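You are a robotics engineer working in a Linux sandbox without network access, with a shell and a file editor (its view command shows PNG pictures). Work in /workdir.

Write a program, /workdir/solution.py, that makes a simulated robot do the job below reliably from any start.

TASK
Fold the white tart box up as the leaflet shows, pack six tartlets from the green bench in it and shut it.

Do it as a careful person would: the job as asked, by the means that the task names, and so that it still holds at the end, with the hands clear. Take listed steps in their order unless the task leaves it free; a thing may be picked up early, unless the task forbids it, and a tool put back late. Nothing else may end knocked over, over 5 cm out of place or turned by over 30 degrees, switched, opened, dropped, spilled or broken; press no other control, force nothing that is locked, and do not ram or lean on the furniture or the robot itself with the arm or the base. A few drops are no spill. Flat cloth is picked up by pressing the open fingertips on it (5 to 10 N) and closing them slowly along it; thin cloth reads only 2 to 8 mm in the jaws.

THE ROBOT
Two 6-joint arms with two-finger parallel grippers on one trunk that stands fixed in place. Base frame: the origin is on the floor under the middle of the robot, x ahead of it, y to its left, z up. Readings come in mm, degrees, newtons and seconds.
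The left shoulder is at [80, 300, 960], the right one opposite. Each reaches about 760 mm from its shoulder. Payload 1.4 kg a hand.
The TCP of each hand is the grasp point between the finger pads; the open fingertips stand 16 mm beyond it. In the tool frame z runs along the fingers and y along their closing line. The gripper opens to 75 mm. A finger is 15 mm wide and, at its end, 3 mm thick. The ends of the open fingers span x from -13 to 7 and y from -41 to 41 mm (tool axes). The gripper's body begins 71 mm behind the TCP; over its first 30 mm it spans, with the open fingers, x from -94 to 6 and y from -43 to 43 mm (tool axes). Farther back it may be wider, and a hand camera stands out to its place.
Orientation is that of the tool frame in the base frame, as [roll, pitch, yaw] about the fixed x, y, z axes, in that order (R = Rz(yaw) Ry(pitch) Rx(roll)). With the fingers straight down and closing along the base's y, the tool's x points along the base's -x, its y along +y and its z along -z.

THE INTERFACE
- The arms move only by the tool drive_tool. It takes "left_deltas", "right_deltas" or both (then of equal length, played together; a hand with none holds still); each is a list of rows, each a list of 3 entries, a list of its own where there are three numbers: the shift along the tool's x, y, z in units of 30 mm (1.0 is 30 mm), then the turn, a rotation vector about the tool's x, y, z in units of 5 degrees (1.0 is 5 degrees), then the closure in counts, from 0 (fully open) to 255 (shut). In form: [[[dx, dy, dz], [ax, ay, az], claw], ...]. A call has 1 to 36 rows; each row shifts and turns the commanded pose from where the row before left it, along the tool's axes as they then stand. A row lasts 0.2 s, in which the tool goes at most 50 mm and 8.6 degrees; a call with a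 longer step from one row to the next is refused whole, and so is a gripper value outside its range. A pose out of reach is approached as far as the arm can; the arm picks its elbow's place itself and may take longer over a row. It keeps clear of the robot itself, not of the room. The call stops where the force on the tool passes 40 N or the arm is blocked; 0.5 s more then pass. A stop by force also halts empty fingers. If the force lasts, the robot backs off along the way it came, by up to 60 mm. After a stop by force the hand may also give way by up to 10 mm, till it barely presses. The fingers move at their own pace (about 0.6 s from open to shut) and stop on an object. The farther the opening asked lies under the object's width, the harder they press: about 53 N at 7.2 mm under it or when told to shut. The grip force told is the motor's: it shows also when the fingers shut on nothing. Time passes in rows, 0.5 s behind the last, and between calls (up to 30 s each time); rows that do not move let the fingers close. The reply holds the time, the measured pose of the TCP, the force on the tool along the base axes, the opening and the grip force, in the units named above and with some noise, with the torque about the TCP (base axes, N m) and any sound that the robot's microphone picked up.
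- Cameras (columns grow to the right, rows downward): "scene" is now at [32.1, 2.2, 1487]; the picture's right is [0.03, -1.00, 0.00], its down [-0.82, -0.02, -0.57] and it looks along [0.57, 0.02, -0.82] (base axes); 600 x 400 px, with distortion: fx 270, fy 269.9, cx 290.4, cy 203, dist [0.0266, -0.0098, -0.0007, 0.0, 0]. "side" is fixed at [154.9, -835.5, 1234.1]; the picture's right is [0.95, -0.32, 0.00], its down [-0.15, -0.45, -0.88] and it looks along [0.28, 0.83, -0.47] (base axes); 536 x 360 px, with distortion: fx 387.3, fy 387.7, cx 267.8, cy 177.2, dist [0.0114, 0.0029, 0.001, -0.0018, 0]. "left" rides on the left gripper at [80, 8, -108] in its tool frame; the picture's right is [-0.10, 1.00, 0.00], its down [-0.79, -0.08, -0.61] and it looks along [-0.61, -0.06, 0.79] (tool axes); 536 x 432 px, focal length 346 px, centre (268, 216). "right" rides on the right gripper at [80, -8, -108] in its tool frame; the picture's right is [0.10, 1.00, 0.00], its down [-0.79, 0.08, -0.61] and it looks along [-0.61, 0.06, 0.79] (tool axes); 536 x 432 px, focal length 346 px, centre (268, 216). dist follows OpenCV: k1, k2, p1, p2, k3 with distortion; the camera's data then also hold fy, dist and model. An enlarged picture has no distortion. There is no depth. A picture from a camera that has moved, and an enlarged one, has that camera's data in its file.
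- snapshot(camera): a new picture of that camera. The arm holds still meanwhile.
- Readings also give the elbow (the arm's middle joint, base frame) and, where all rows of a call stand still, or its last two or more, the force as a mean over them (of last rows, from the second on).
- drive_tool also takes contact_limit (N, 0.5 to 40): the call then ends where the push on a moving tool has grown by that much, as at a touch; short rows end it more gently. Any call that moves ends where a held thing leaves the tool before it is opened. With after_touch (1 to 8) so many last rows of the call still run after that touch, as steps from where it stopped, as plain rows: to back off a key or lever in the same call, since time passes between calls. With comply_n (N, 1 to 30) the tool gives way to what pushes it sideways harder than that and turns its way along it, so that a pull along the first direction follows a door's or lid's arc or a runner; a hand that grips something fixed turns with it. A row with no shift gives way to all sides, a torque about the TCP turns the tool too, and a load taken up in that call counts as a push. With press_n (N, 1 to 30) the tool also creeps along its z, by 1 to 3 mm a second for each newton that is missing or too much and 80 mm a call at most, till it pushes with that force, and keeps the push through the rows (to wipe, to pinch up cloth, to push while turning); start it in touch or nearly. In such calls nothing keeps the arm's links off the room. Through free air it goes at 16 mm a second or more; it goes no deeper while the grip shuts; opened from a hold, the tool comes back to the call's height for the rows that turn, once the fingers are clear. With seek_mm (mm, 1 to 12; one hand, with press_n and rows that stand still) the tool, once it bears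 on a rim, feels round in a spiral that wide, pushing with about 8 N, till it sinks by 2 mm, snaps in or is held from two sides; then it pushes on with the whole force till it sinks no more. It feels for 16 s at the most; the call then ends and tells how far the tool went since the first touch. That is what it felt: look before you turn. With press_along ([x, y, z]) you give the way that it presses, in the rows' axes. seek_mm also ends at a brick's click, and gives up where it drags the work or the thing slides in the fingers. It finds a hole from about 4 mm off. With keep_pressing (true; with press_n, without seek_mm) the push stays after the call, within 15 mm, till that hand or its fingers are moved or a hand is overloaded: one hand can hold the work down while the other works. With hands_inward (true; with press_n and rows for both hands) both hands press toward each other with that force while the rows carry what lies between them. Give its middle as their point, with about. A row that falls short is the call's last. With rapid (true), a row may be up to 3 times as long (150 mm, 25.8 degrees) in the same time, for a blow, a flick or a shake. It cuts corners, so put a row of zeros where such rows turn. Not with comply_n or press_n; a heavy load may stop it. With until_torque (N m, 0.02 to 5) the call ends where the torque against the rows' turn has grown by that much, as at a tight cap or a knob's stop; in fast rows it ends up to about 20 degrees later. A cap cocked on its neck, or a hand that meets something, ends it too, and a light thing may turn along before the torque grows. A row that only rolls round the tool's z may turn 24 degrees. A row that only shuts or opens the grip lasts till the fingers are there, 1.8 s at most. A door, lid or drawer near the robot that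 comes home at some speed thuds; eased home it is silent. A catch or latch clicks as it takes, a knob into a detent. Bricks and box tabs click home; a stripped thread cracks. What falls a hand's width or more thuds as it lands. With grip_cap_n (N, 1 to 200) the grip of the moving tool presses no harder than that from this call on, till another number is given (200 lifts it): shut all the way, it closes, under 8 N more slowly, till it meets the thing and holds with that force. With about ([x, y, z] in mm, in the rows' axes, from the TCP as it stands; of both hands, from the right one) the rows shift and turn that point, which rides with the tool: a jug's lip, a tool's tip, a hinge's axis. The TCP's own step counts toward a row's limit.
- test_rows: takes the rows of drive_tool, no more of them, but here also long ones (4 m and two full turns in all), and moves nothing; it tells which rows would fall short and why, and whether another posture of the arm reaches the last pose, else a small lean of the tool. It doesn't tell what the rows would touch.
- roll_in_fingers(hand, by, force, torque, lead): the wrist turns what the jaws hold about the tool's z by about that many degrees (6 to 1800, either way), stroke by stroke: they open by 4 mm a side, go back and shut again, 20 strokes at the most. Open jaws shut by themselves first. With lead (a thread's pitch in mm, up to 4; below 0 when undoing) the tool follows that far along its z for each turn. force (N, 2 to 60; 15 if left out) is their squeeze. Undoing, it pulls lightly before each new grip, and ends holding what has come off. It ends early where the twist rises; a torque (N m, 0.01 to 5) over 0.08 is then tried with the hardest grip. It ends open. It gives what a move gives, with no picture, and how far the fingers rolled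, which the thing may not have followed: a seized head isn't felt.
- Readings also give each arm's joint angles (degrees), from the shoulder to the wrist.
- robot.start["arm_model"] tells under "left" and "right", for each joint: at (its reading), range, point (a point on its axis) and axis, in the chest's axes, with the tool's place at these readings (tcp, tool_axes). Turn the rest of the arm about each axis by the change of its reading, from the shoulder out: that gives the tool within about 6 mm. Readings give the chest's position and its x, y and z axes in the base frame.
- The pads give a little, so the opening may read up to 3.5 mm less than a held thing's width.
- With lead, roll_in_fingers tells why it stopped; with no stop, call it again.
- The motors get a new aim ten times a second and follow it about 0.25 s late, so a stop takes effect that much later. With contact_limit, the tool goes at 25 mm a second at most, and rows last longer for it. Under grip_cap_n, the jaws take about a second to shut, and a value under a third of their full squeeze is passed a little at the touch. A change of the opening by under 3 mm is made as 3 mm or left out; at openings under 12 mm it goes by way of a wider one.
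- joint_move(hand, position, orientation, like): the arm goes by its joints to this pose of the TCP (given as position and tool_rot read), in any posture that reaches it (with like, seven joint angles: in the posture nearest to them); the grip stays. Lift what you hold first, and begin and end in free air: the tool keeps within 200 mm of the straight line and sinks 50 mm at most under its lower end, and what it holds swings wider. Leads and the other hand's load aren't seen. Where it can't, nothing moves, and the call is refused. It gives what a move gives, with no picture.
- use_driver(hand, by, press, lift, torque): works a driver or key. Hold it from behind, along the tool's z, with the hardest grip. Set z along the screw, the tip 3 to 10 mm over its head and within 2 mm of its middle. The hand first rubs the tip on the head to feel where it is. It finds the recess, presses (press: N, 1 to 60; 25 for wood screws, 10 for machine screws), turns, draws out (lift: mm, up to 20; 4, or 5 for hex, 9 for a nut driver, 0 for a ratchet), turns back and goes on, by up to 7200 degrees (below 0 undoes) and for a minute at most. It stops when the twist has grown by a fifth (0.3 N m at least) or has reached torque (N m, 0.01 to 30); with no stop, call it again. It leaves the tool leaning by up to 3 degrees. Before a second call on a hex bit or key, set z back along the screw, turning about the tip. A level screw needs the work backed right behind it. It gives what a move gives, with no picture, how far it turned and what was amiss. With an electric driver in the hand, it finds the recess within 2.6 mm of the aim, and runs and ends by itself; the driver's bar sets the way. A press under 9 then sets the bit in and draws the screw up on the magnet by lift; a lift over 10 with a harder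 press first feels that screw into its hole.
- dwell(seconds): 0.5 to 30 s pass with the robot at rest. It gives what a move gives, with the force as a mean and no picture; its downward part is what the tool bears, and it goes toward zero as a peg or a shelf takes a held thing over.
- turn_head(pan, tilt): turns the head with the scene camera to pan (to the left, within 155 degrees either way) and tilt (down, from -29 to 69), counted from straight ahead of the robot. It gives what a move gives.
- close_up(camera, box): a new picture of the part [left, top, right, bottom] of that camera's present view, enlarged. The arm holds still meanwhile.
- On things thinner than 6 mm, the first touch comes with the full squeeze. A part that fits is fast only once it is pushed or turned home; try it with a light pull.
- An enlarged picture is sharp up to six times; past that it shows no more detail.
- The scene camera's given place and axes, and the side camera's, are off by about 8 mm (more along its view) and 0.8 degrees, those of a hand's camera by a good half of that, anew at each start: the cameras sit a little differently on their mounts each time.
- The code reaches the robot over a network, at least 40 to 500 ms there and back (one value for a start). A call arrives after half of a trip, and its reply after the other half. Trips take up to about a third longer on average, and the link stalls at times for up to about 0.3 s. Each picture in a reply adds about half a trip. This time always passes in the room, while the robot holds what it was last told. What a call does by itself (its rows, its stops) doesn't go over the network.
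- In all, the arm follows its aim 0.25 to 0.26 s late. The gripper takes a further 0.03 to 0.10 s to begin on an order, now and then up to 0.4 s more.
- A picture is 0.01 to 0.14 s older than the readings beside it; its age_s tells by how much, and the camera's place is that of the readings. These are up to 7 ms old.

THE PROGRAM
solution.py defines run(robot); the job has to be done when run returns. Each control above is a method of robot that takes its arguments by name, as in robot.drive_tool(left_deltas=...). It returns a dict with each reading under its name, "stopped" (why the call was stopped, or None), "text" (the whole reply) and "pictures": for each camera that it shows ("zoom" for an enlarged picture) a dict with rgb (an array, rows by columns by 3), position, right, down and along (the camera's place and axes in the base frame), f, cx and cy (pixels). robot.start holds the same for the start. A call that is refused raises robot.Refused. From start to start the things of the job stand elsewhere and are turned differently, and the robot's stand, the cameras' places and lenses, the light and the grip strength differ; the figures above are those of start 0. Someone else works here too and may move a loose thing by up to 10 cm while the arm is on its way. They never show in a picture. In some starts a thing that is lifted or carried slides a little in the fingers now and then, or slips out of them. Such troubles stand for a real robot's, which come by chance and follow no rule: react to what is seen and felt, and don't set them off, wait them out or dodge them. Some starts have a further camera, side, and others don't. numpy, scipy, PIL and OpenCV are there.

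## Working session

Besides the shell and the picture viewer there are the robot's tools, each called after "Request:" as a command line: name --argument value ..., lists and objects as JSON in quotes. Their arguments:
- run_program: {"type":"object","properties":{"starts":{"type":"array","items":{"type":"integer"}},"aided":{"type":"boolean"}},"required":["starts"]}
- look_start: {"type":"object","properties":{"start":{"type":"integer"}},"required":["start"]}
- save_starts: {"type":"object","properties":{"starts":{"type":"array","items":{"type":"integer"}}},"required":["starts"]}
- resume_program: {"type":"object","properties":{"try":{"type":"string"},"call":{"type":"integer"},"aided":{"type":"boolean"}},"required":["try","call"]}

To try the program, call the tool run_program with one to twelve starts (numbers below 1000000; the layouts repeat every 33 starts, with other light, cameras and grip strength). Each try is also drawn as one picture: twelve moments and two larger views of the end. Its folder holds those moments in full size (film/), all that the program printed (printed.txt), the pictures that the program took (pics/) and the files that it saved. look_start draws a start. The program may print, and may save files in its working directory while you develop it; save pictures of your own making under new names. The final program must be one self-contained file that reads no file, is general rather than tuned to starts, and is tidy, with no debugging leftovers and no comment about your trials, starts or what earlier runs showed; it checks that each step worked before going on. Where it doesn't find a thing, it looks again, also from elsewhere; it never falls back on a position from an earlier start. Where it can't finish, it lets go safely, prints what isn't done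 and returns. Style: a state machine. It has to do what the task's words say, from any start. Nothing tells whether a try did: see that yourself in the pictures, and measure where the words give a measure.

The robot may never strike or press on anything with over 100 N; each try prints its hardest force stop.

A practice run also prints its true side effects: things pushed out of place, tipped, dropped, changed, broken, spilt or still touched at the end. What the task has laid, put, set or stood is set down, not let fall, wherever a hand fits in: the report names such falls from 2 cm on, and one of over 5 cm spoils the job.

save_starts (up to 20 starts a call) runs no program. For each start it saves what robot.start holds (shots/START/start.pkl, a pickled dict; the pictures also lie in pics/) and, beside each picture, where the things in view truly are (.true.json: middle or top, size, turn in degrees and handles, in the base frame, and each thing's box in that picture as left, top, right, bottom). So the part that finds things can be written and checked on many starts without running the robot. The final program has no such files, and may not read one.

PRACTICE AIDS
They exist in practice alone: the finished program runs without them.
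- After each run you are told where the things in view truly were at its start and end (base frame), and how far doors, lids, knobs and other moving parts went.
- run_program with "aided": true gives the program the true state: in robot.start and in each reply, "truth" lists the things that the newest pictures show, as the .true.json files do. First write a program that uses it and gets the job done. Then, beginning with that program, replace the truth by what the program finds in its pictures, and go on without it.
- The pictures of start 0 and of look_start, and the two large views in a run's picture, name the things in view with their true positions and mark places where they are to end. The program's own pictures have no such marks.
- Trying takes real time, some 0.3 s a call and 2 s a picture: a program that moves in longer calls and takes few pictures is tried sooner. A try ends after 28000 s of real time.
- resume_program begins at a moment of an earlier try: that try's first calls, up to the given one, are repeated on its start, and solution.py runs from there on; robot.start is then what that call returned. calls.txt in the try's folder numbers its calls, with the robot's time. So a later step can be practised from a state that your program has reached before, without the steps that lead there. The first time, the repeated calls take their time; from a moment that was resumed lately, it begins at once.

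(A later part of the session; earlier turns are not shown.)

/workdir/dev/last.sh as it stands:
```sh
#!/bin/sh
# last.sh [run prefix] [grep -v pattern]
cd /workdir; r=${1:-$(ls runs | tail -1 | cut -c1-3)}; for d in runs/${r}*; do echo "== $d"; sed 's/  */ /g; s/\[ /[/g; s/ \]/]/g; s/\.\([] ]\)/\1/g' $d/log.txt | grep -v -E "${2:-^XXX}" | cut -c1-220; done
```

```bash
cd /workdir && for n in 0 1 7 11 5 10; do echo "=== $n"; dev/last.sh 095_start$n | awk '/@.* folding the near front ear/{p=1} p{print} /SETBACK|locking the front wall/{if(p) exit}' | grep -v -E "conf|held thing|> hold" | sed 's/box\[[^]]*\] y[0-9]* t0//' | head -22; done
```

```text
=== 0
@232 folding the near front ear t=476/466
prise wall top 0.4 (0, 15, 1) 55
 > held r tips [6 -180 -3] [6 -126 -1] err [7 -4 2] F [3 1 27] w 54.0 g 9  iw=-0
 > tilted r tips [7 -156 36] [7 -131 2] err [6 -2 -1] F [-2 -3 16] w 42.5 g 10  iw=50
 look248 0.43 [371 -217] 178 e [1 -0 1] iw=20(21)
@249 folding the inner wall t=510/496
roll 21
 look257 0.41 [371 -217] 178 e [1 -1 1] 
 > up l tips [43 -104 45] [43 -85 72] err [-3 -1 3] F [4 -8 5] w 33.7 g 0  fw=76 wt=6 iw=31
 > roll l tips [40 -87 35] [40 -54 69] err [-5 2 4] F [2 -7 -0] w 46.6 g 0  fw=91 wt=16 iw=49
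 > roll l tips [37 -80 40] [38 -39 63] err [-7 7 11] F [4 -10 6] w 46.6 g 0  fw=91 wt=26 iw=54
 > roll l tips [37 -81 36] [37 -36 47] err [-8 8 4] F [4 -9 4] w 46.6 g 1  fw=90 wt=33 iw=73
 > roll l tips [38 -84 32] [38 -41 34] err [-7 6 2] F [4 -10 4] w 43.7 g 1  fw=89 wt=33 iw=93
 > pinch l tips [39 -77 34] [38 -68 34] err [-8 1 2] F [-5 7 -2] w 8.5 g 43  fw=91 wt=52 iw=124
@285 squeezed t=566/563
 > press r tips [-84 -76 49] err [3 2 -5] F [-3 -1 23] w 0.0 g 34  fw=91 wt=57 iw=122
 !! right hand would fall short: row 4 (row 4: the arm would meet the other arm; short by 6.0 mm and 1.0 degrees; no clear posture reaches the last pose from here; 
 share right 0.9
 > pressed r tips [-84 -77 48] err [4 1 -6] F [1 1 27] w 0.0 g 35  fw=91 wt=58 iw=121
 > eased l tips [37 -78 33] [37 -66 33] err [-7 1 2] F [1 -1 -0] w 12.2 g 1  fw=90 wt=71 iw=101
 > pressed r tips [-82 -76 44] err [5 2 -10] F [1 1 28] w 0.0 g 34  fw=90 wt=69 iw=111
 > eased l tips [38 -80 15] [38 -68 15] err [-6 -1 4] F [-0 1 3] w 12.6 g 0  fw=90 wt=70 iw=109
=== 1
@262 folding the near front ear t=508/511
prise wall top 0.3 (0, 15, 1) 55
 > held r tips [-0 -184 -3] [0 -121 -1] err [1 -4 2] F [3 3 27] w 63.2 g 9  iw=0
 > tilted r tips [-0 -150 29] [1 -129 1] err [3 2 -10] F [-2 -0 11] w 35.2 g 0  iw=8
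 look278 0.42 [378 -222] 180 e [1 -0 0] iw=12(8)
prise wall top 0.6 (0, 15, 1) 55
 > held r tips [5 -183 -3] [5 -119 -1] err [4 -2 1] F [1 1 24] w 64.0 g 11  iw=8
 > tilted r tips [5 -156 38] [5 -134 7] err [6 -2 -3] F [-2 -4 15] w 37.2 g 8  iw=54
 look295 0.41 [375 -231] 180 e [1 -0 0] wt=1(10) iw=33(25)
@296 folding the inner wall t=572/574
roll 21
 look304 0.39 [375 -231] 180 e [1 -0 0] wt=1(10)
 > up l tips [42 -107 43] [41 -88 71] err [-5 -4 2] F [4 -9 4] w 33.6 g 0  fw=70 wt=18 iw=36
 > roll l tips [40 -81 43] [41 -49 76] err [-6 6 12] F [6 -10 6] w 45.8 g 2  fw=90 wt=18 iw=38
 > roll l tips [40 -80 39] [40 -41 61] err [-7 5 9] F [6 -13 7] w 45.6 g 1  fw=90 wt=26 iw=56
 > roll l tips [39 -82 37] [39 -37 48] err [-7 7 5] F [5 -13 7] w 45.8 g 1  fw=90 wt=24 iw=79
 > roll l tips [39 -82 34] [38 -39 36] err [-8 7 4] F [6 -14 6] w 42.8 g 1  fw=90 wt=23 iw=96
 > pinch l tips [38 -80 33] [38 -72 33] err [-7 -1 2] F [-6 8 -1] w 8.4 g 46  fw=91 wt=52 iw=125
@340 squeezed t=630/651
 > press r tips [-73 -75 50] err [1 2 -4] F [-2 -1 22] w 0.0 g 35  fw=91 wt=57 iw=122
 !! right hand would fall short: row 4 (row 4: the arm would meet the other arm; short by 6.0 mm and 1.0 degrees; no clear posture reaches the last pose from here; 
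 share right 0.9
=== 7
@219 folding the near front ear t=444/419
prise wall top 0.3 (0, 15, 1) 55
 > held r tips [4 -180 -4] [4 -125 -1] err [4 -5 1] F [3 2 26] w 55.2 g 12  iw=0
 > tilted r tips [6 -157 38] [6 -132 4] err [5 -6 -1] F [-0 -6 16] w 42.1 g 12  iw=46
 look235 0.40 [372 -214] 179 e [1 -1 0] iw=19(19)
@236 folding the inner wall t=480/449
roll 24
 look244 0.36 [372 -214] 179 e [1 -1 0] 
 > up l tips [43 -103 43] [43 -84 71] err [-2 -0 2] F [2 -8 5] w 33.6 g 0  fw=78 wt=9 iw=26
 > roll l tips [43 -91 38] [43 -58 70] err [-3 -3 6] F [1 -7 -1] w 45.5 g 0  fw=91 wt=17 iw=38
 > roll l tips [40 -78 36] [41 -39 59] err [-6 9 7] F [5 -11 7] w 45.6 g 0  fw=91 wt=39 iw=46
 > roll l tips [40 -78 37] [40 -33 48] err [-7 11 6] F [4 -12 6] w 45.8 g 1  fw=91 wt=33 iw=71
 > roll l tips [40 -79 35] [40 -37 37] err [-6 10 5] F [3 -9 7] w 41.9 g 0  fw=91 wt=32 iw=88
 > pinch l tips [38 -77 37] [38 -68 37] err [-8 2 6] F [-4 7 -2] w 9.4 g 45  fw=91 wt=47 iw=125
@271 squeezed t=534/511
 > press r tips [-69 -77 49] err [3 2 -5] F [-2 -2 22] w 0.0 g 38  fw=91 wt=56 iw=122
 > pressed r tips [-66 -75 43] err [5 3 -11] F [4 -0 27] w 0.0 g 38  fw=91 wt=57 iw=122
 > eased l tips [38 -79 37] [38 -66 37] err [-7 2 5] F [-3 4 -1] w 12.5 g 0  fw=90 wt=73 iw=98
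 > pressed r tips [-66 -74 43] err [6 4 -11] F [1 -0 27] w 0.0 g 38  fw=90 wt=70 iw=110
 !! heard: click, click
 > eased l tips [39 -82 5] [39 -69 5] err [-6 -1 -3] F [0 -0 4] w 12.5 g 0  fw=90 wt=84 iw=96
 look296 0.41 [371 -217] 179 e [1 -1 0] fw=90(90) wt=68(83) iw=101(96)
=== 11
@384 folding the near front ear t=885/789
prise wall top 0.3 (0, 15, 1) 55
 > held r tips [1 -178 -3] [1 -123 -1] err [2 -5 1] F [2 -1 25] w 54.7 g 10  iw=-0
 > tilted r tips [3 -155 35] [3 -130 1] err [2 -5 -3] F [-2 -6 14] w 42.4 g 10  iw=47
 look400 0.40 [367 -213] 179 e [1 -1 0] iw=17(19)
@401 folding the inner wall t=924/822
roll 21
 look409 0.37 [368 -213] 179 e [1 -1 0] 
 > up l tips [42 -101 49] [42 -82 77] err [-4 2 7] F [4 -6 4] w 33.9 g 0  fw=73 wt=7 iw=31
 > roll l tips [40 -82 40] [40 -51 74] err [-6 5 9] F [-0 -4 -2] w 46.2 g 0  fw=91 wt=11 iw=40
 > roll l tips [40 -83 38] [41 -43 61] err [-5 4 9] F [4 -10 6] w 46.2 g 1  fw=91 wt=27 iw=47
 > roll l tips [39 -84 35] [40 -39 46] err [-6 5 4] F [3 -5 5] w 46.4 g 2  fw=88 wt=40 iw=62
 > roll l tips [40 -85 32] [40 -41 34] err [-6 5 2] F [4 -9 6] w 43.5 g 1  fw=90 wt=39 iw=81
 > pinch l tips [37 -76 35] [37 -67 35] err [-8 3 3] F [-3 4 -3] w 9.0 g 51  fw=91 wt=47 iw=126
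@441 squeezed t=996/903
 > press r tips [-84 -76 49] err [2 2 -6] F [-2 -2 22] w 0.0 g 39 box[372 -215] y178 t1 fw=91 wt=55 iw=123
 > pressed r tips [-82 -74 43] err [4 4 -12] F [-2 -2 29] w 0.0 g 38  fw=90 wt=72 iw=107
 !! heard: click, click
 > eased l tips [38 -77 35] [38 -65 35] err [-7 2 4] F [-2 4 -2] w 12.5 g 0  fw=90 wt=80 iw=99
 look461 0.42 [366 -213] 178 e [1 -1 0] fw=90(90) wt=69(80) iw=101(99)
@462 locking the front wall t=1034/951
=== 5
@333 folding the near front ear t=626/631
prise wall top 0.3 (0, 15, 1) 55
 > held r tips [4 -178 -4] [3 -122 -2] err [2 -4 1] F [3 2 27] w 56.6 g 10  iw=0
 > tilted r tips [3 -124 1] err [2 9 -20] F [-1 -1 10] w 0.0 g 45  iw=-1
 look349 0.39 [372 -209] 180 e [0 -1 -0] iw=2(-1)
prise wall top 0.2 (0, 15, 1) 55
 > held r tips [-0 -179 -3] [-1 -120 -1] err [-0 -4 1] F [1 1 25] w 58.8 g 9  iw=-1
 > tilted r tips [-0 -154 37] [-0 -129 3] err [0 -5 -2] F [-0 -5 14] w 42.2 g 10  iw=40
 look366 0.40 [371 -209] 181 e [1 -1 0] iw=16(15)
@367 folding the inner wall t=690/691
roll 21
 look375 0.37 [371 -209] 181 e [1 -1 0] 
 > up l tips [42 -101 46] [42 -82 74] err [-4 2 4] F [4 -9 4] w 33.7 g 0  fw=76 wt=12 iw=23
 > roll l tips [42 -84 37] [42 -52 70] err [-6 3 5] F [-0 -5 -0] w 46.2 g 0  fw=90 wt=23 iw=36
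 > roll l tips [41 -82 39] [41 -42 61] err [-6 4 9] F [5 -9 5] w 46.2 g 0  fw=90 wt=40 iw=37
 > roll l tips [41 -80 36] [41 -35 47] err [-6 8 5] F [3 -7 4] w 46.2 g 2  fw=90 wt=60 iw=39
 > roll l tips [42 -81 35] [42 -38 37] err [-6 7 5] F [4 -11 4] w 43.7 g 1  fw=90 wt=66 iw=49
 > pinch l tips [39 -77 37] [38 -64 38] err [-8 3 6] F [-3 7 0] w 13.3 g 36  fw=89 wt=96 iw=63
@407 squeezed t=745/758
 > press r tips [-68 -78 46] err [3 1 -8] F [1 1 19] w 0.0 g 40  fw=89 wt=95 iw=64
 > pressed r tips [-65 -76 44] err [5 2 -11] F [1 1 27] w 0.0 g 40  fw=89 wt=96 iw=64
 > eased l tips [39 -77 37] [39 -63 37] err [-8 4 6] F [-2 5 -1] w 13.7 g 9  fw=89 wt=96 iw=64
=== 10
@216 folding the near front ear t=424/416
prise wall top 0.3 (0, 15, 1) 55
 > held r tips [8 -181 -6] [8 -116 -3] err [7 0 -1] F [1 2 26] w 64.2 g 10  iw=0
 > tilted r tips [6 -147 29] [7 -124 -0] err [6 4 -10] F [-1 -2 15] w 37.4 g 0  iw=-0
 look232 0.39 [363 -215] 180 e [1 1 1] wt=1(12) iw=9(-0)
prise wall top 0.6 (0, 15, 1) 55
 > held r tips [6 -179 -5] [5 -119 -3] err [3 -1 -2] F [2 1 25] w 60.5 g 12  iw=-0
 > tilted r tips [6 -153 38] [6 -130 5] err [4 -3 -3] F [-2 -3 16] w 39.6 g 10  iw=40
 look249 0.39 [362 -218] 180 e [0 -0 0] wt=1(15) iw=29(17)
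@250 folding the inner wall t=488/478
roll 18
 look258 0.37 [363 -218] 180 e [1 -0 0] wt=1(15) iw=29(17)
 > up l tips [44 -111 37] [44 -91 64] err [-3 -6 -4] F [4 -10 5] w 33.4 g 0  fw=71 wt=25 iw=23
 > roll l tips [42 -90 34] [42 -57 66] err [-3 -1 2] F [1 -8 -0] w 46.2 g 0  fw=91 wt=35 iw=29
 > roll l tips [40 -79 38] [40 -39 62] err [-4 9 9] F [4 -10 5] w 46.4 g 0  fw=91 wt=43 iw=37
 > roll l tips [39 -82 36] [39 -37 47] err [-6 8 5] F [3 -3 7] w 46.6 g 1  fw=90 wt=58 iw=41
 > roll l tips [40 -90 25] [40 -49 25] err [-5 0 -6] F [5 -11 3] w 41.1 g 1  fw=88 wt=94 iw=44
 > pinch l tips [39 -77 31] [39 -61 31] err [-6 4 -1] F [-7 12 -2] w 16.5 g 46  fw=90 wt=92 iw=69
SETBACK the jaws did not close on the rolled wall ['roll_front:1523', 'check_pinch:1168']  fw=90 wt=92 iw=69
```

```bash
cd /workdir && for n in 1 3 5 7 8 9; do echo "=== $n"; dev/last.sh 090_start$n | awk '/@.* folding the near front ear/{p=1} p{print} /SETBACK|locking the front wall/{if(p) exit}' | grep -E "tilted|look|up l|pinch l|roll [0-9]|click" | sed 's/box\[[^]]*\] y[0-9]* t0//' | head -12; done
```

```text
=== 1
=== 3
 > tilted r tips [3 -158 41] [3 -131 3] err [5 -2 2] F [-1 -0 19] w 46.5 g 9  iw=49
 look301 0.41 [371 -210] 181 e [2 -0 -0] iw=20(20)
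roll 21 10.0
 look309 0.40 [371 -210] 181 e [2 -0 -0] 
 > up l tips [41 -103 47] [42 -84 75] err [-3 1 5] F [4 -7 4] w 33.8 g 0  fw=79 wt=9 iw=27
 > pinch l tips [38 -80 35] [38 -71 35] err [-7 -2 4] F [-5 9 -1] w 8.7 g 49  fw=91 wt=50 iw=125
 !! heard: click, click
 look354 0.41 [370 -210] 181 e [2 -1 -0] fw=90(90) wt=68(81) iw=101(98) fbe=-14(-6)
=== 5
 > tilted r tips [4 -155 36] [5 -130 2] err [4 -1 1] F [-1 -1 18] w 42.2 g 11  iw=51
 look311 0.39 [372 -208] 179 e [1 -1 0] iw=19(21)
roll 21 6.4
 look319 0.36 [372 -208] 179 e [1 -1 0] 
 > up l tips [45 -102 48] [45 -83 76] err [-3 1 6] F [3 -8 5] w 34.0 g 0  fw=74 wt=7 iw=32
 > pinch l tips [39 -76 37] [39 -67 37] err [-7 1 5] F [-4 7 -2] w 8.5 g 56  fw=91 wt=50 iw=125
 !! heard: click, click
 look370 0.38 [371 -208] 179 e [1 -2 1] fw=90(90) wt=44(82) iw=94(97)
=== 7
 > tilted r tips [4 -157 36] [4 -132 2] err [2 -2 1] F [-1 -2 19] w 42.8 g 10  iw=51
 look218 0.40 [373 -208] 179 e [1 -1 1] iw=19(21)
roll 24 9.4
 look226 0.37 [373 -208] 179 e [1 -1 1] 
 > up l tips [42 -103 46] [42 -84 73] err [-5 -1 4] F [3 -8 3] w 33.5 g 0  fw=77 wt=6 iw=29
 > pinch l tips [38 -78 34] [38 -69 34] err [-8 -0 2] F [-5 7 -1] w 8.5 g 47  fw=91 wt=52 iw=124
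 !! heard: click, click
 look272 0.42 [371 -209] 179 e [1 -2 1] fw=90(90) wt=66(82) iw=103(97)
=== 8
 > tilted r tips [1 -180 -4] [1 -138 -1] err [1 -5 1] F [2 0 25] w 42.2 g 10  iw=0
 look232 0.41 [382 -215] 185 e [0 1 0] iw=1(0)
 > tilted r tips [7 -159 36] [7 -134 1] err [6 0 2] F [-0 2 22] w 43.0 g 10  iw=53
 look246 0.41 [382 -213] 185 e [0 1 0] iw=22(23)
roll 21 9.5
 look254 0.39 [382 -213] 185 e [1 1 0] 
 > up l tips [42 -102 48] [43 -84 76] err [-4 2 7] F [3 -9 5] w 33.7 g 0  fw=76 wt=6 iw=32
 > pinch l tips [38 -79 34] [38 -70 34] err [-8 -0 2] F [-4 9 -2] w 8.3 g 51  fw=91 wt=53 iw=124
=== 9
 > tilted r tips [7 -156 39] [7 -132 3] err [6 -1 3] F [1 3 21] w 42.8 g 12  iw=54
 look302 0.41 [379 -207] 181 e [0 -1 -0] iw=22(24)
roll 27 8.5
 look310 0.38 [379 -207] 181 e [0 -1 -0] 
 > up l tips [44 -100 48] [44 -82 76] err [-2 3 6] F [3 -8 4] w 33.6 g 0  fw=74 wt=7 iw=36
```

```bash
cd /workdir && dev/last.sh 090_start1 | grep -n -B8 -A6 "138" | cut -c1-200; dev/last.sh 095_start11 | grep -B7 -A3 "passed its limit" | grep -v SETBACK| cut -c1-200
```

```text
55- look218 0.38 [373 -212] 179 e [1 1 0] 
56- > pinch r tips [105 -117 32] err [-0 0 2] F [6 5 1] w 2.0 g 51 box[375 -213] y179 t0 
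57- > top r tips [83 -42 34] err [0 -0 2] F [-5 -3 -0] w 2.0 g 51 box[375 -213] y179 t0 ns=86 nfe=150
58- look234 0.40 [373 -212] 179 e [1 1 0] ns=79(80) nfe=86(84)
59-@235 folding the near front ear t=478/478
60-prise wall top 0.3 (0, 15, 1) 55
61- conf237 0.30 [373 -212] 179 e [1 0 0] 
62- > held r tips [1 -185 -2] [1 -134 -0] err [2 -5 2] F [4 3 26] w 52.0 g 12 box[375 -208] y179 t0 iw=0
63: !! stopped in row 4 (right hand): the force on the tool passed its limit at 138 N (the readings are from after the stop); the commanded pose is now the m
64- ~moved [-84 -34] drive_tool ['start_inner_wall:1398', 'prise:1275']
65:SETBACK stopped in row 4 (right hand): the force on the tool passed its limit at 138 N (the readings are from after th ['start_inner_wall:1398', 'prise:1275'] box[291 -242] y159 t0 iw=0
66- look249 -0.14 [343 -217] 181 e [49 24 21] iw=32(0) ns=79(85) nbe=-0(11)
67- look250 0.24 [295 -240] 159 e [1 1 -1] iw=2(0) nbe=-0(11)
68-SETBACK the box cannot be made out ['observe:1886', 'look:1079'] box[297 -242] y160 t1 iw=0
69- look251 -0.17 [355 -213] 183 e [62 29 23] iw=36(0) ns=79(85) nbe=-0(11)
70- look252 0.25 [295 -240] 159 e [1 1 -1] iw=2(0) nbe=-0(11)
71-grip right ('far side', 0, 20, -1) 11.4
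--
144- ~moved [-31 20] drive_tool ['fold_wings:1585', 'carry:1205']
145- ~moved [4 11] drive_tool ['fold_wings:1586', 'let_go:1141']
146- ~moved [1 3] drive_tool ['park:903', 'reach:894', 'travel:784']
147- look445 0.35 [406 -135] 167 e [1 -0 -0] 
148-@446 folding the wings t=990/1095
149-flap (0, 0, 0, -25, -1) 10.0
150-grip left ('front wall', 18, 50, 1) 10.3
151- conf448 0.34 [405 -135] 167 e [1 -0 -0] 
152: > pinch l tips [17 -83 30] [17 -74 30] err [1 1 -1] F [1 2 5] w 8.6 g 51 box[406 -138] y167 t0 
153: look454 0.34 [405 -138] 167 e [1 -1 -0] 
154-flap (0, 0, 0, -25, -1) 10.0
155- > pinch r tips [-3 261 126] err [-2 3 -1] F [-4 7 -1] w 2.0 g 52 box[406 -139] y167 t0 
156- > top r tips [0 220 121] err [0 -2 -4] F [4 6 2] w 2.0 g 51 box[407 -139] y167 t0 f=110
157- look470 0.37 [406 -141] 166 e [1 -0 -1] iw=95(104) f=60(60)
158-@471 folding the flap t=1034/1147
159-transfer right 24 [384.9 152.1] 54.3 [456.1 -185.1] -53.8
 load [6.4 0.2 23.2] [4.8 -0.4 -0]
 > set tart-tcp [10.4 3 -14.1] in box [-45 -557 10] tilt 0.0 err [-0.3 0.6 -0.7] w 41.8 g 3.9
 > left tart-tcp [1.6 3.1 -81.8] in box [-45 -557 10] tilt 0.0 err [8.4 0.6 5] w 54.7 g 0.0
 look182 0.46 [443 -309] 188 e [-0 0 0] 
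@183 making room for the box t=384/309
prise near side 0.2 (40, -15, 1) 50
 conf185 0.44 [443 -309] 188 e [-0 0 0] 
 !! stopped in row 1 (right hand): the force on the tool passed its limit at 40 N (the readings are from after the stop); the commanded pose is now the me
 look198 0.46 [443 -311] 188 e [-0 0 -0] ns=0(0)
prise near side 0.2 (40, -15, 1) 50
 conf201 0.44 [444 -311] 188 e [-0 0 -0] 
--
 ~moved [-67 102] drive_tool ['raise_side:1381']
 > top r tips [78 2 27] err [-3 -1 4] F [7 -0 4] w 2.2 g 27 box[377 -217] y179 t0 nfe=-4 ns=137 nbe=-4
 look281 0.40 [367 -216] 179 e [1 -1 -0] ns=81(82) nfe=-1(-1) nbe=-1(-1)
@282 folding the near side t=623/528
prise far side 1.0 (0, 0, -1) 55
 conf284 0.35 [367 -216] 179 e [1 -1 -0] 
 > held r tips [-102 -0 -4] [-151 -0 -7] err [2 -1 -4] F [-3 -2 24] w 49.4 g 15 box[375 -219] y179 t0 fs=1
 !! stopped in row 11 (right hand): the force on the tool passed its limit at 40 N (the readings are from after the stop); the commanded pose is now the m
 look299 0.40 [365 -217] 180 e [1 -0 0] fs=7(7)
prise far side 6.8 (0, 0, -1) 55
 conf302 0.36 [365 -217] 180 e [1 -0 0] 
```

```bash
cd /workdir && dev/last.sh 095_start10 | awk '/@.* folding the inner wall/{p=1} p' | grep -v -E "conf|held thing|> hold|moved|pinch r" | sed 's/box\[[^]]*\] y[0-9]* t0//' | tail -n +10 | cut -c1-150 | head -80
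```

```text
SETBACK the jaws did not close on the rolled wall ['roll_front:1523', 'check_pinch:1168']  fw=90 wt=92 iw=69
 look296 0.37 [360 -218] 180 e [0 1 -0] fw=52(51) wt=36(56) iw=69(41) ffe=83(88) fbe=-13(-6)
bring [365 -200] 172.0
 look309 0.37 [365 -199] 172 e [0 1 0] wt=35(56) iw=68(41) ffe=83(87) fbe=-13(-6)
roll 21
 look318 0.36 [366 -200] 172 e [1 0 0] wt=35(56) iw=69(41) ffe=83(87) fbe=-13(-6)
 > up l tips [45 -97 54] [46 -80 82] err [-1 6 12] F [5 -6 3] w 33.4 g 0  fw=63 wt=56 iw=41
 > roll l tips [45 -72 56] [47 -42 91] err [-2 14 25] F [3 -4 3] w 46.0 g 0  fw=91 wt=63 iw=40
 > roll l tips [44 -72 53] [45 -33 77] err [-3 14 24] F [9 -10 13] w 46.0 g 0  fw=91 wt=72 iw=39
 > roll l tips [44 -72 50] [44 -27 62] err [-4 17 19] F [7 -4 17] w 46.0 g 0  fw=91 wt=83 iw=39
 > roll l tips [44 -74 49] [44 -32 51] err [-4 15 18] F [8 -4 19] w 41.8 g 0  fw=88 wt=92 iw=39
 > pinch l tips [43 -71 55] err [-5 4 23] F [-4 9 7] w 0.0 g 41  fw=90 wt=78 iw=38
SETBACK the jaws did not close on the rolled wall ['roll_front:1523', 'check_pinch:1168']  fw=90 wt=78 iw=38
 look361 0.37 [366 -209] 173 e [1 -0 -0] fw=53(52) wt=32(56) iw=75(40) ffe=83(88) fbe=-12(-5)
roll 21
 look370 0.36 [366 -209] 173 e [1 0 0] wt=32(56) iw=76(40) ffe=83(88) fbe=-12(-5)
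 > up l tips [44 -101 51] [44 -82 79] err [-2 3 9] F [4 -7 4] w 34.1 g 0  fw=61 wt=56 iw=40
 > roll l tips [44 -74 55] [45 -44 90] err [-3 13 24] F [3 -6 4] w 46.0 g 0  fw=91 wt=58 iw=40
 > roll l tips [44 -73 52] [45 -34 77] err [-2 13 23] F [9 -13 16] w 46.0 g 0  fw=91 wt=59 iw=39
 > roll l tips [43 -74 50] [43 -30 62] err [-4 15 19] F [6 -5 20] w 46.2 g 0  fw=91 wt=72 iw=34
 > roll l tips [43 -75 48] [43 -32 51] err [-4 15 18] F [7 -1 20] w 42.9 g 0  fw=90 wt=84 iw=34
 > pinch l tips [41 -80 55] err [-6 -5 23] F [-1 2 7] w 0.0 g 36  fw=79 wt=77 iw=37
SETBACK the jaws did not close on the rolled wall ['roll_front:1523', 'check_pinch:1168']  fw=79 wt=77 iw=37
 look413 0.37 [366 -219] 174 e [0 -1 -0] fw=52(52) wt=32(56) iw=78(38) ffe=83(87) fbe=-12(-5)
roll 21
 look422 0.35 [366 -219] 174 e [0 -0 -0] wt=32(56) iw=78(38) ffe=83(87) fbe=-12(-5)
 > up l tips [44 -97 55] [45 -78 83] err [-1 7 13] F [6 -8 6] w 33.9 g 0  fw=62 wt=56 iw=38
 > roll l tips [42 -68 57] [44 -38 92] err [-3 18 26] F [2 -2 2] w 46.0 g 0  fw=89 wt=65 iw=38
 > roll l tips [39 -65 45] [41 -26 70] err [-6 20 16] F [6 -5 7] w 46.0 g 0  fw=87 wt=85 iw=52
 !! stopped in row 2 (left hand): the arm was blocked (hand on something outside); the commanded pose is now the measured one
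SETBACK stopped in row 2 (left hand): the arm was blocked (hand on something outside); the commanded pose is now the m ['roll_front:1514', 'track:737'
 look449 0.38 [362 -207] 173 e [1 -0 1] fw=54(52) wt=27(56) iw=81(41) ffe=83(88) fbe=-10(-5)
bring [365 -250] 174.0
 look462 0.37 [363 -245] 173 e [1 1 0] wt=26(56) iw=80(41) ffe=83(87)
roll 21
 look471 0.35 [364 -245] 173 e [2 1 0] wt=26(56) iw=81(41) ffe=83(87)
 > up l tips [41 -98 54] [42 -79 83] err [-4 6 12] F [6 -7 5] w 33.9 g 0  fw=56 wt=57 iw=41
 > roll l tips [40 -71 55] [42 -41 89] err [-5 16 23] F [6 -7 7] w 45.8 g 0  fw=79 wt=66 iw=42
 > roll l tips [39 -67 51] [40 -28 76] err [-7 19 22] F [7 -6 9] w 45.8 g 0  fw=84 wt=72 iw=42
 > roll l tips [41 -74 46] [41 -30 58] err [-5 15 15] F [8 -4 18] w 45.5 g 0  fw=79 wt=75 iw=43
 > roll l tips [40 -72 46] [41 -31 48] err [-5 17 16] F [6 -0 20] w 41.8 g 0  fw=79 wt=75 iw=44
 > pinch l tips [36 -61 51] err [-9 12 19] F [-6 12 3] w 0.0 g 38  fw=78 wt=71 iw=49
SETBACK the jaws did not close on the rolled wall ['roll_front:1523', 'check_pinch:1168']  fw=78 wt=71 iw=49
 look513 0.38 [363 -246] 174 e [1 1 0] fw=54(52) wt=27(56) iw=83(41) ffe=83(88)
bring [365 -175] 170.0
 look526 0.37 [365 -181] 170 e [0 1 -0] wt=26(56) iw=82(41) ffe=83(87)
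roll 21
 look535 0.35 [365 -181] 170 e [1 1 0] wt=26(56) iw=82(41) ffe=83(87)
 > up l tips [45 -104 45] [46 -85 74] err [-1 1 4] F [5 -5 2] w 34.1 g 0  fw=60 wt=56 iw=41
 > roll l tips [43 -91 29] [42 -58 61] err [-4 -3 -2] F [0 -3 -3] w 46.2 g 0  fw=68 wt=61 iw=42
 > roll l tips [43 -87 32] [43 -47 55] err [-3 0 3] F [6 -7 3] w 46.2 g 0  fw=76 wt=62 iw=44
 > roll l tips [43 -83 36] [43 -38 47] err [-4 6 5] F [6 -8 3] w 46.2 g 1  fw=84 wt=63 iw=45
 > roll l tips [42 -85 37] [42 -41 38] err [-5 5 6] F [3 -2 8] w 43.3 g 1  fw=85 wt=65 iw=53
 > pinch l tips [42 -78 38] [41 -69 38] err [-5 1 7] F [-2 3 -1] w 8.8 g 42  fw=90 wt=69 iw=111
@565 squeezed t=936/936
 > press r tips [-82 -74 47] err [4 4 -8] F [-1 -2 21] w 0.0 g 41  fw=90 wt=69 iw=111
 !! heard: click, click
 > pressed r tips [-80 -72 42] err [6 5 -12] F [-0 -1 26] w 0.0 g 41  fw=90 wt=85 iw=95
 > eased l tips [41 -80 38] [41 -67 38] err [-4 0 7] F [-1 1 -1] w 12.5 g 0  fw=90 wt=89 iw=90
 look587 0.40 [365 -182] 170 e [1 -1 0] fw=89(89) wt=73(89) iw=104(90)
@588 locking the front wall t=972/979
 > pinch l tips [105 -14 35] err [-1 3 3] F [-0 0 6] w 2.0 g 53  
 look596 0.38 [368 -182] 170 e [0 -0 -0] 
far back ear -4.6 (0, 90, -1, 0)
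 > top r tips [-90 39 34] err [-2 1 3] F [-7 -2 -2] w 2.0 g 53  fbe=155 fs=90
 look612 0.39 [368 -183] 170 e [0 -0 -0] fs=91(90) fbe=90(89)
@613 folding the far back ear t=1037/1061
 > pinch l tips [-110 -32 30] err [1 2 -2] F [-11 5 0] w 2.0 g 53 box[371 -184] y170 t1 
 look621 0.41 [363 -183] 170 e [2 -2 0] 
near back ear -0.8 (0, 90, -1, 0)
 > top r tips [87 35 29] err [-0 -3 -1] F [-5 -4 -2] w 2.0 g 53  ns=89 nbe=154
 look637 0.39 [364 -182] 171 e [1 -0 -0] ns=88(89) nbe=90(88)
@638 folding the near back ear t=1100/1145
 > top r tips [106 25 -3] err [-4 8 4] F [2 5 5] w 2.2 g 53 box[373 -223] y168 t56 bw=56
 look652 0.37 [366 -189] 171 e [1 -1 0] bw=15(19) l=2(-2)
 > top r tips [106 24 5] err [-3 4 5] F [2 10 6] w 2.2 g 53 box[383 -171] y169 t49 bw=49
 !! right hand out of reach, approached as far as the arm can: row 1 (row 1: the arm can't take that pose from this posture; short by 0.0 mm and 3.0 d
SETBACK a row fell short ['raise_back:1599', 'let_go:1161']  bw=19
FAILED SystemExit('patience') ['trouble:2151']
```

```bash
cd /workdir && grep -n "prise(" src_090/g_fold.py src_090/j_job.py; grep -n -A8 "def start_inner_wall" src_090/g_fold.py; grep -h -A3 "prise wall top" runs/090*/log.txt runs/088*/log.txt| grep -E "held|tilted" | sed 's/  */ /g; s/box\[[^]]*\] y[0-9]* t0//' | cut -c1-120; for n in 0 1 7 11; do echo "=== $n"; dev/last.sh 095_start$n | awk '/@.* packing the six/{p=1} p' | sed 's/box\[[^]]*\] y[0-9]* t0//' | cut -c1-170 | head -34; done
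```

```text
src_090/g_fold.py:22:    def prise(self, name, lifts, spots, span, inset):
src_090/g_fold.py:93:            return self.prise(name, name, (0, -40, 40), WIDTHS[name], 6)
src_090/g_fold.py:180:            self.prise('wall top', 'inner wall', (-25, 0, 25), 52, 2)
178:    def start_inner_wall(self):
179-        if not self.bring(self.work_place(), SIDES):
180-            self.prise('wall top', 'inner wall', (-25, 0, 25), 52, 2)
181-
182-    def hold_upright(self, name, rival):
183-        """Stands the jaws astride a side, one fingertip pressing the floor down. Gives the move that sets the side upright."""
184-        arm, crease, span = self.right, self.box.crease(name), WIDTHS[name]
185-        things = self.standing(*hanging_on(name))
186-        inset, tilt = min(50, OPEN - 10 - span * cos(self.box.angles[name])), 8
 > held r tips [ 1. -185. -2.] [ 1. -134. -0.] err [ 2. -5. 2.] F [ 4. 3. 26.] w 52.0 g 12  iw=0
 > held r tips [ 6. -184. -3.] [ 5. -130. -0.] err [ 5. -2. 2.] F [ 2. 2. 27.] w 53.8 g 9  iw=-0
 > tilted r tips [ 5. -159. 36.] [ 6. -134. 1.] err [ 7. -2. -2.] F [-2. -3. 16.] w 42.8 g 6  iw=49
 > held r tips [ 6. -181. -5.] [ 6. -136. -3.] err [ 6. -5. -0.] F [ 3. 0. 26.] w 45.5 g 14  iw=0
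 > tilted r tips [ 6. -158. 36.] [ 6. -134. 1.] err [ 6. -2. 1.] F [-1. -0. 19.] w 42.3 g 10  iw=51
 > held r tips [ 3. -184. -2.] [ 3. -132. -0.] err [ 4. -4. 3.] F [ 3. 2. 28.] w 52.6 g 10  iw=0
 > tilted r tips [ 3. -158. 41.] [ 3. -131. 3.] err [ 5. -2. 2.] F [-1. -0. 19.] w 46.5 g 9  iw=49
 > held r tips [ 5. -178. -4.] [ 5. -130. -2.] err [ 5. -2. 1.] F [ 2. 1. 26.] w 48.1 g 9  iw=0
 > tilted r tips [ 4. -155. 36.] [ 5. -130. 2.] err [ 4. -1. 1.] F [-1. -1. 18.] w 42.2 g 11  iw=51
 > held r tips [ 1. -179. -3.] [ 1. -133. -1.] err [-1. -5. 1.] F [ 2. 1. 22.] w 45.6 g 9  iw=0
 > tilted r tips [ 4. -157. 36.] [ 4. -132. 2.] err [ 2. -2. 1.] F [-1. -2. 19.] w 42.8 g 10  iw=51
 > held r tips [ 1. -180. -4.] [ 1. -138. -1.] err [ 1. -5. 1.] F [ 2. 0. 25.] w 42.2 g 10  iw=0
 > tilted r tips [ 1. -180. -4.] [ 1. -138. -1.] err [ 1. -5. 1.] F [ 2. 0. 25.] w 42.2 g 10  iw=0
 > held r tips [ 7. -180. -5.] [ 7. -134. -2.] err [ 6. -2. 1.] F [ 3. 0. 26.] w 45.7 g 9  iw=0
 > tilted r tips [ 7. -159. 36.] [ 7. -134. 1.] err [6. 0. 2.] F [-0. 2. 22.] w 43.0 g 10  iw=53
 > held r tips [ 7. -179. -1.] [ 6. -133. 1.] err [ 6. -4. 3.] F [ 4. 4. 27.] w 46.4 g 11  iw=0
 > tilted r tips [ 7. -156. 39.] [ 7. -132. 3.] err [ 6. -1. 3.] F [ 1. 3. 21.] w 42.8 g 12  iw=54
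=== 0
@742 packing the six tartlets t=1532/1622
shut (0, 0, 1)
 conf744 0.39 [410 -133] 175 e [1 -0 -0] 
 > over r tips [-3 42 72] [-4 80 33] err [-0 -3 2] F [-1 3 5] w 54.8 g 0  bw=90 l=59
 look761 0.36 [410 -127] 174 e [1 0 0] bw=90(90) l=60(59) f=56(58)
@761 lid t=1562/1652
 > under l tips [-1 -58 95] [-1 -32 120] err [-0 -0 0] F [10 -7 3] w 35.1 g 0  
 look773 0.37 [409 -126] 174 e [0 -0 0] bw=89(89) l=65(63) f=96(97)
 > tuck l tips [2 -59 89] [2 -34 114] err [2 0 2] F [-1 -3 5] w 35.1 g 0  
 > tuck l tips [1 -57 83] [1 -32 108] err [2 2 5] F [-1 -5 5] w 35.1 g 0  
 > tuck l tips [2 -53 77] [2 -31 100] err [2 6 7] F [-1 -3 4] w 31.4 g 2  
 > tuck l tips [1 -50 74] [1 -33 92] err [2 7 9] F [-0 -2 5] w 25.2 g 3  
 > tuck l tips [1 -53 68] [2 -32 90] err [3 10 9] F [-0 -1 4] w 30.7 g 3  
 !! stopped in row 2 (left hand): the held thing left the tool; the commanded pose is now the measured one
SETBACK stopped in row 2 (left hand): the held thing left the tool; the commanded pose is now the measured one ['shut:1990', 'tuck_flap:1969', 'track:737']  bw=86 f=115 l
 look792 0.34 [408 -130] 174 e [1 0 -0] bw=51(50) l=44(45) f=72(66)
bring [400 -140] 176.0
 conf795 0.33 [408 -129] 174 e [1 0 -0] f=71(66)
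 > pinch r tips [-105 2 31] err [-1 1 -1] F [-2 -2 5] w 2.2 g 52  
 look805 0.34 [401 -135] 175 e [1 -1 0] f=71(66)
shut (0, 0, 1)
 conf808 0.34 [401 -135] 175 e [1 -1 0] f=70(66)
 > over r tips [-6 41 66] [-6 82 27] err [-5 3 -4] F [-0 2 6] w 56.2 g 1  bw=90 l=69
 look827 0.39 [401 -135] 175 e [1 -1 0] bw=90(90) l=70(69) f=64(66)
 look829 0.37 [401 -135] 175 e [1 -0 0] bw=87(88) l=71(69) f=64(66)
 look831 0.37 [401 -134] 175 e [1 1 0] bw=86(88) l=69(66) f=64(66)
@831 lid t=1670/1764
 > under l tips [2 -73 81] [1 -48 106] err [-2 -7 -3] F [11 -11 4] w 34.8 g 0  
 look844 0.37 [403 -143] 174 e [1 0 1] bw=85(85) l=75(73) f=69(82)
 > tuck l tips [2 -58 64] [2 -33 89] err [3 1 -7] F [9 -8 3] w 35.1 g 1  
 > tuck l tips [2 -56 71] [2 -33 94] err [3 2 -8] F [-1 -2 -4] w 32.2 g 1  
 > tuck l tips [1 -57 67] [2 -34 90] err [3 3 -3] F [-4 -0 3] w 32.6 g 2  
 > tuck l tips [-0 -58 68] [0 -36 91] err [2 2 5] F [0 -2 4] w 32.2 g 1  
 > tuck l tips [-1 -59 69] [-0 -38 90] err [2 5 9] F [-0 -2 4] w 29.2 g 2  
=== 1
@680 packing the six tartlets t=1377/1486
shut (0, 0, 1)
 conf682 0.37 [400 -136] 177 e [2 -1 0] 
 > over r tips [-1 39 70] [-1 78 31] err [1 -0 -1] F [0 2 5] w 54.8 g 1  bw=90 l=61
 look701 0.37 [400 -137] 177 e [1 -1 -0] bw=91(90) l=62(61) f=55(58)
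@701 lid t=1406/1521
 > under l tips [-1 -61 88] [-1 -36 112] err [1 -2 -1] F [10 -8 3] w 35.2 g 1  
 look713 0.36 [400 -135] 176 e [1 0 -0] bw=84(85) l=76(73) f=90(90)
 > tuck l tips [-1 -62 70] [-1 -36 94] err [0 -1 -3] F [-0 -4 3] w 35.2 g 1  
 > tuck l tips [-2 -61 71] [-2 -36 96] err [-0 0 -6] F [2 -5 -5] w 35.2 g 1  
 > tuck l tips [-1 -61 70] [-1 -36 95] err [-0 2 1] F [-2 -2 3] w 35.2 g 1  
 > tuck l tips [-1 -59 69] [-1 -34 94] err [0 4 7] F [-0 -2 3] w 35.2 g 1  
 > tuck l tips [-2 -57 69] [-2 -35 93] err [-1 10 10] F [1 -3 4] w 32.0 g 1  
 !! stopped in row 2 (left hand): the held thing left the tool; the commanded pose is now the measured one
SETBACK stopped in row 2 (left hand): the held thing left the tool; the commanded pose is now the measured one ['shut:1990', 'tuck_flap:1969', 'track:737']  bw=86 f=117 l
 look728 0.32 [400 -142] 176 e [1 -1 -1] bw=54(50) l=40(44) f=75(67)
bring [400 -140] -170.0
 conf731 0.32 [399 -143] 176 e [1 -1 -1] l=40(44) f=75(67)
 > pinch r tips [104 0 35] err [-2 1 4] F [-1 -1 9] w 2.0 g 51 box[404 -146] y175 t1 
 look741 0.18 [401 -141] 188 e [1 -0 -0] bw=54(19) l=40(56) f=75(67)
 look742 0.15 [401 -141] 188 e [1 -0 -0] bw=54(19) l=40(56) f=75(67)
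 look743 0.18 [401 -141] 188 e [1 -0 -0] bw=54(19) l=40(56) f=75(67)
 look744 0.11 [408 -181] 189 e [8 -40 -0] bw=53(19) l=39(56) f=75(67)
 look745 0.09 [409 -189] 189 e [9 -49 0] bw=54(19) l=40(56) f=76(67)
SETBACK the box cannot be made out ['observe:2053', 'look:1100']  
 look746 0.18 [401 -141] 188 e [1 -0 -0] bw=54(19) l=40(56) f=75(67)
 look747 0.15 [401 -141] 188 e [1 -0 -0] bw=54(19) l=40(56) f=75(67)
 look748 0.18 [401 -141] 188 e [1 -0 -0] bw=54(19) l=40(56) f=75(67)
 look749 0.09 [409 -185] 189 e [9 -44 0] bw=53(19) l=39(56) f=75(67)
 look750 0.10 [409 -189] 189 e [9 -48 0] bw=54(19) l=40(56) f=76(67)
SETBACK the box cannot be made out ['observe:2053', 'look:1100']  
 look751 0.18 [401 -141] 188 e [1 -0 -0] bw=54(19) l=40(56) f=75(67)
 look752 0.16 [401 -141] 188 e [1 -0 -0] bw=54(19) l=40(56) f=75(67)
 look753 0.18 [401 -141] 188 e [1 -0 -0] bw=53(19) l=40(56) f=75(67)
=== 7
@615 packing the six tartlets t=1346/1405
shut (0, 0, 1)
 conf617 0.35 [410 -152] 175 e [1 -0 0] 
 > over r tips [-5 42 71] [-5 81 31] err [0 -1 -0] F [-3 4 6] w 55.4 g 0  bw=90 l=61
 look634 0.33 [407 -148] 174 e [0 -2 0] bw=90(90) l=62(61) f=56(59)
@634 lid t=1377/1438
 > under l tips [0 -60 90] [-0 -35 114] err [1 -2 -0] F [10 -9 2] w 35.1 g 1  
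 look646 0.30 [406 -146] 174 e [1 0 -0] bw=84(86) l=76(73) f=85(86)
 > tuck l tips [0 -63 71] [0 -37 96] err [2 -1 2] F [0 -4 4] w 35.1 g 0  
 > tuck l tips [-1 -62 73] [-1 -37 98] err [1 -0 -5] F [2 -4 -4] w 35.1 g 1  
 > tuck l tips [1 -61 69] [1 -36 94] err [2 2 0] F [3 -4 3] w 35.1 g 1  
 > tuck l tips [1 -61 67] [2 -36 92] err [3 3 5] F [0 -3 4] w 35.1 g 1  
 > tuck l tips [0 -60 64] [1 -39 87] err [2 6 5] F [-0 -3 4] w 31.4 g 1  
 > tuck l tips [-1 -61 64] [-0 -43 84] err [1 7 6] F [2 -2 4] w 26.5 g 2  
 > pressed l tips [-7 -85 35] [-6 -48 53] err [-5 4 9] F [-1 0 4] w 41.6 g 0  
 look668 0.37 [404 -158] 174 e [-0 -9 0] bw=96(87) l=84(92) f=71(88)
@669 shutting the box t=1425/1503
=== 11
@797 packing the six tartlets t=1927/1858
shut (0, 0, 1)
 conf799 0.35 [408 -137] 175 e [1 -2 0] wt=83(74)
 > over r tips [-5 47 72] [-5 85 33] err [-4 -1 1] F [-1 3 6] w 54.7 g 1  bw=91 l=56
 look816 0.31 [409 -131] 175 e [2 -2 -0] wt=83(74) bw=91(91) l=56(56) f=58(58)
@816 lid t=1964/1894
 > under l tips [-4 -59 100] [-4 -34 124] err [-2 -4 -1] F [9 -8 1] w 35.0 g 0  
 look828 0.30 [409 -129] 175 e [2 -1 -0] wt=83(74) bw=88(90) l=64(59) f=83(84)
 > tuck l tips [-4 -57 94] [-4 -32 119] err [-2 -0 2] F [-1 -3 5] w 35.0 g 1  
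 > tuck l tips [0 -57 77] [0 -32 102] err [3 2 -1] F [2 -4 2] w 35.0 g 1  
 > tuck l tips [-2 -57 74] [-2 -33 99] err [2 5 5] F [-1 -2 5] w 35.0 g 0  
 > tuck l tips [-2 -60 68] [-1 -35 93] err [2 5 6] F [-0 -2 4] w 35.0 g 0  
 > tuck l tips [-1 -62 63] [-1 -40 86] err [1 6 4] F [-1 -1 4] w 31.4 g 1  
 > tuck l tips [-3 -64 63] [-3 -44 83] err [-0 6 5] F [1 -1 5] w 28.5 g 1  
 > pressed l tips [-6 -90 36] [-6 -52 55] err [-4 2 19] F [-2 -0 9] w 41.8 g 0  
 look853 0.24 [408 -134] 175 e [2 -1 0] wt=83(74) bw=51(49) l=47(49) f=52(49)
shut (0, 0, 1)
 conf856 0.25 [408 -135] 175 e [2 -1 0] wt=83(74)
 > over r tips [2 43 64] [3 84 24] err [0 -2 -7] F [-2 1 3] w 57.3 g 0  bw=86 l=76
 look875 0.15 [390 -126] 175 e [-20 2 -0] wt=83(74) bw=100(86) l=50(76) f=60(49)
 look876 0.18 [392 -126] 175 e [-18 2 -0] wt=83(74) bw=98(86) l=52(76) f=59(49)
 look877 0.13 [391 -121] 175 e [-19 7 -0] wt=83(74) bw=93(86) l=57(76) f=59(49)
 look878 0.24 [392 -124] 175 e [-18 4 -0] wt=83(74) bw=96(86) l=55(76) f=56(49)
 look879 0.13 [390 -120] 175 e [-20 7 -0] wt=83(74) bw=93(86) l=58(77) f=60(49)
SETBACK the box cannot be made out ['shut:1990', 'tuck_flap:1954', 'look:1100']  bw=86 l=77 f=49
 look886 0.24 [412 -128] 175 e [2 -2 -0] iw=96(105) bw=52(51) l=51(51) f=52(49)
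 look887 0.13 [533 -180] 175 e [123 -54 0] wt=83(74) bw=92(51) l=74(51) f=108(49) nw=92(88)
 look888 0.10 [534 -184] 176 e [124 -57 1] wt=83(74) bw=96(51) l=70(51) f=50(49) nw=92(88)
 look889 0.15 [530 -177] 175 e [120 -50 0] wt=83(74) bw=89(51) l=76(51) f=111(49) nw=92(88)
 look890 0.08 [532 -176] 175 e [122 -50 0] wt=83(74) bw=87(51) l=80(51) f=57(49) nw=92(88)
bring [400 -140] 176.0
 conf894 0.29 [413 -129] 175 e [3 -2 -0] iw=96(105)
 > pinch r tips [105 6 38] err [-3 3 7] F [1 -0 13] w 2.1 g 55 box[421 -137] y171 t1 
 look905 0.12 [413 -128] 176 e [2 -2 1] wt=83(74) bw=53(37)
```

```bash
cd /workdir && dev/last.sh 095_start11 | awk '/@.* folding the flap/{p=1} /@.* packing the six/{exit} p' | sed 's/box\[[^]]*\] y[0-9]* t0//' | grep -v -E "conf|sight" | cut -c1-190 | head -70; dev/last.sh 095_start7 | grep -B6 -A3 "SETBACK" | cut -c1-170
```

```text
@596 folding the flap t=1478/1539
transfer right 0 [363.2 62.2] 50.1 [461.9 -172.8] 127.6
 > picked tart-tcp [-2 2.3 -8.2] in box [59 -195 10] tilt 0.0 err [-1.8 -1.1 -4.6] w 40.5 g 6.2
 load [-2 0.8 16.3] [-1.4 -0.6 -0]
 > set tart-tcp [0.9 -0 -5.3] in box [-60 33 15] tilt 1.0 err [-0.2 0.2 0.2] w 40.5 g 5.3
 > left tart-tcp [2.6 4.1 -69.9] in box [-60 33 13] tilt 0.0 err [-1.8 -3.9 0.8] w 54.6 g 0.1
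 look620 0.36 [407 -137] 175 e [1 -2 0] wt=83(74)
transfer right 24 [423.4 120.4] 49.2 [466.4 -115.9] 74.4
 > picked tart-tcp [-2.3 1.7 -13.1] in box [5 -260 10] tilt 0.0 err [-0.2 0.9 -2] w 43.0 g 2.2
 load [5.6 0.5 19.9] [-1.5 -1.7 0]
 > set tart-tcp [-1.1 1.3 -9.6] in box [-58 -21 17] tilt 1.0 err [0.6 -1.3 2.4] w 43.0 g 2.9
 > left tart-tcp [-1.5 4.8 -76.3] in box [-56 -22 13] tilt 0.0 err [1.5 -2.7 3.1] w 55.0 g 0.0
 look644 0.36 [407 -137] 175 e [1 -2 0] wt=83(74)
transfer left 24 [372.4 173.7] -22.0 [352.7 -106.8] -104.3
 > picked tart-tcp [9.2 4.7 -11.7] in box [58 -312 10] tilt 0.0 err [0.7 0.6 0.2] w 43.5 g 2.8
 !! stopped in row 27 (left hand): the held thing left the tool; the commanded pose is now the measured one
SETBACK stopped in row 27 (left hand): the held thing left the tool; the commanded pose is now the measured one ['pack:2001', 'pack_next:1890', 'transfer:1833']  
 look662 0.36 [407 -137] 175 e [1 -2 0] wt=83(74)
transfer right 0 [370.4 -91.9] -76.2 [352.6 -106.8] -56.6
 > picked tart-tcp [0 1.2 -11.5] in box [38 -42 13] tilt 0.0 err [-0.3 0.6 1] w 45.4 g 2.3
 load [-0.7 1.5 22] [2.9 1.1 -0]
 > set tart-tcp [0.9 1.7 -11.7] in box [55 -25 15] tilt 0.0 err [-0.9 0.7 1] w 45.4 g 2.6
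 > left tart-tcp [-1.2 -3.5 -74.8] in box [57 -25 13] tilt 0.0 err [0.1 4.2 0.1] w 54.6 g 0.0
 look685 0.36 [407 -137] 175 e [1 -2 0] wt=83(74)
transfer left 24 [553 70.3] -25.0 [348.2 -163.6] -98.1
 > picked tart-tcp [7.7 0.7 -9.3] in box [-131 -222 10] tilt 0.0 err [-0.7 0.8 -3.3] w 46.2 g 1.9
 load [4.1 0.1 19.1] [0.3 1.1 -0]
 > set tart-tcp [1.1 1.1 -11.2] in box [55 31 13] tilt 1.0 err [1 -0.3 1.3] w 46.1 g 1.2
 > left tart-tcp [-0.4 -2 -67.2] in box [55 31 13] tilt 0.0 err [2.5 2.8 -4.7] w 55.0 g 0.0
 look710 0.35 [407 -137] 175 e [1 -2 0] wt=83(74)
transfer left 24 [460.2 190.4] -15.3 [409.6 -111.4] 0.4
 > picked tart-tcp [28.5 2.5 -17] in box [-49 -331 9] tilt 1.0 err [3 0 3.7] w 0.0 g 5.8
SETBACK the jaws did not close on the tartlet ['pack:2001', 'pack_next:1890', 'transfer:1830']  
 look725 0.35 [408 -137] 175 e [1 -2 0] wt=83(74)
transfer left 24 [482.3 186.8] -15.0 [409.6 -111.5] 0.4
 > picked tart-tcp [9.7 2.4 -12.3] in box [-49 -331 10] tilt 0.0 err [-0.4 -1.1 0.1] w 41.9 g 4.1
 load [11.3 -3.5 19.7] [-7.5 -4.1 0]
 > set tart-tcp [7.9 4.2 -14.2] in box [-9 -33 13] tilt 0.0 err [-1.8 0.2 0.8] w 41.9 g 4.5
 > left tart-tcp [3.3 7.7 -74] in box [-9 -33 13] tilt 0.0 err [2.8 -3.3 -1.3] w 55.0 g 0.1
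 look747 0.36 [408 -137] 175 e [1 -2 0] wt=83(74)
transfer left 0 [408.4 245.5] -8.9 [330 12] -16.8
 > picked tart-tcp [4.3 2.9 -10.1] in box [30 -386 10] tilt 0.0 err [2.1 0.3 -1.5] w 46.2 g 1.2
 load [1.6 0.5 19.5] [1.5 0.7 -0]
 > set tart-tcp [3 5.7 -11.7] in box [83 -143 10] tilt 0.0 err [0.1 -1.4 1.2] w 46.2 g 1.3
 > left tart-tcp [-1.4 7.2 -72.4] in box [83 -143 10] tilt 0.0 err [4.5 -2.9 -0.1] w 55.2 g 0.0
 look772 0.36 [408 -137] 175 e [1 -2 0] wt=83(74)
transfer right 0 [335.1 12.7] 48.7 [408 -168.5] 0.7
 > picked tart-tcp [0.2 2.4 -12.7] in box [84 -143 10] tilt 0.0 err [-1.2 -0.7 0.3] w 45.8 g 1.7
 load [-1.7 1.5 21.3] [0.9 2.9 -0]
 > set tart-tcp [0.8 0.1 -11.8] in box [-5 33 16] tilt 1.0 err [1.1 1.3 2.7] w 45.8 g 0.9
 > left tart-tcp [-5.7 -1.3 -71.1] in box [-5 33 13] tilt 0.0 err [7.6 2.7 -3] w 54.7 g 0.2
 look796 0.35 [408 -137] 175 e [1 -2 0] wt=83(74)
 look400 0.29 [432 -170] 125 e [0 -1 0] nw=95(92)
 ~moved [-31 31] drive_tool ['fold_wings:1664', 'carry:1226']
 look405 0.34 [401 -137] 176 e [0 -1 0] 
@406 folding the wings t=931/1060
 conf408 0.32 [401 -136] 176 e [0 -1 0] 
 > pinch l tips [-4 -71 54] err [-14 15 22] F [1 1 5] w 0.0 g 42 box[403 -150] y174 t0 
SETBACK the jaws did not close on the wall ['fold_flap:1673', 'grip:1220', 'check_pinch:1168'] box[403 -150] y174 t0 
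 look417 0.34 [407 -149] 175 e [1 -1 1] 
 conf420 0.33 [407 -148] 175 e [0 -1 1] 
 > pinch l tips [0 -81 33] [0 -72 33] err [1 -0 1] F [0 1 6] w 8.7 g 55 box[403 -150] y175 t0 
```

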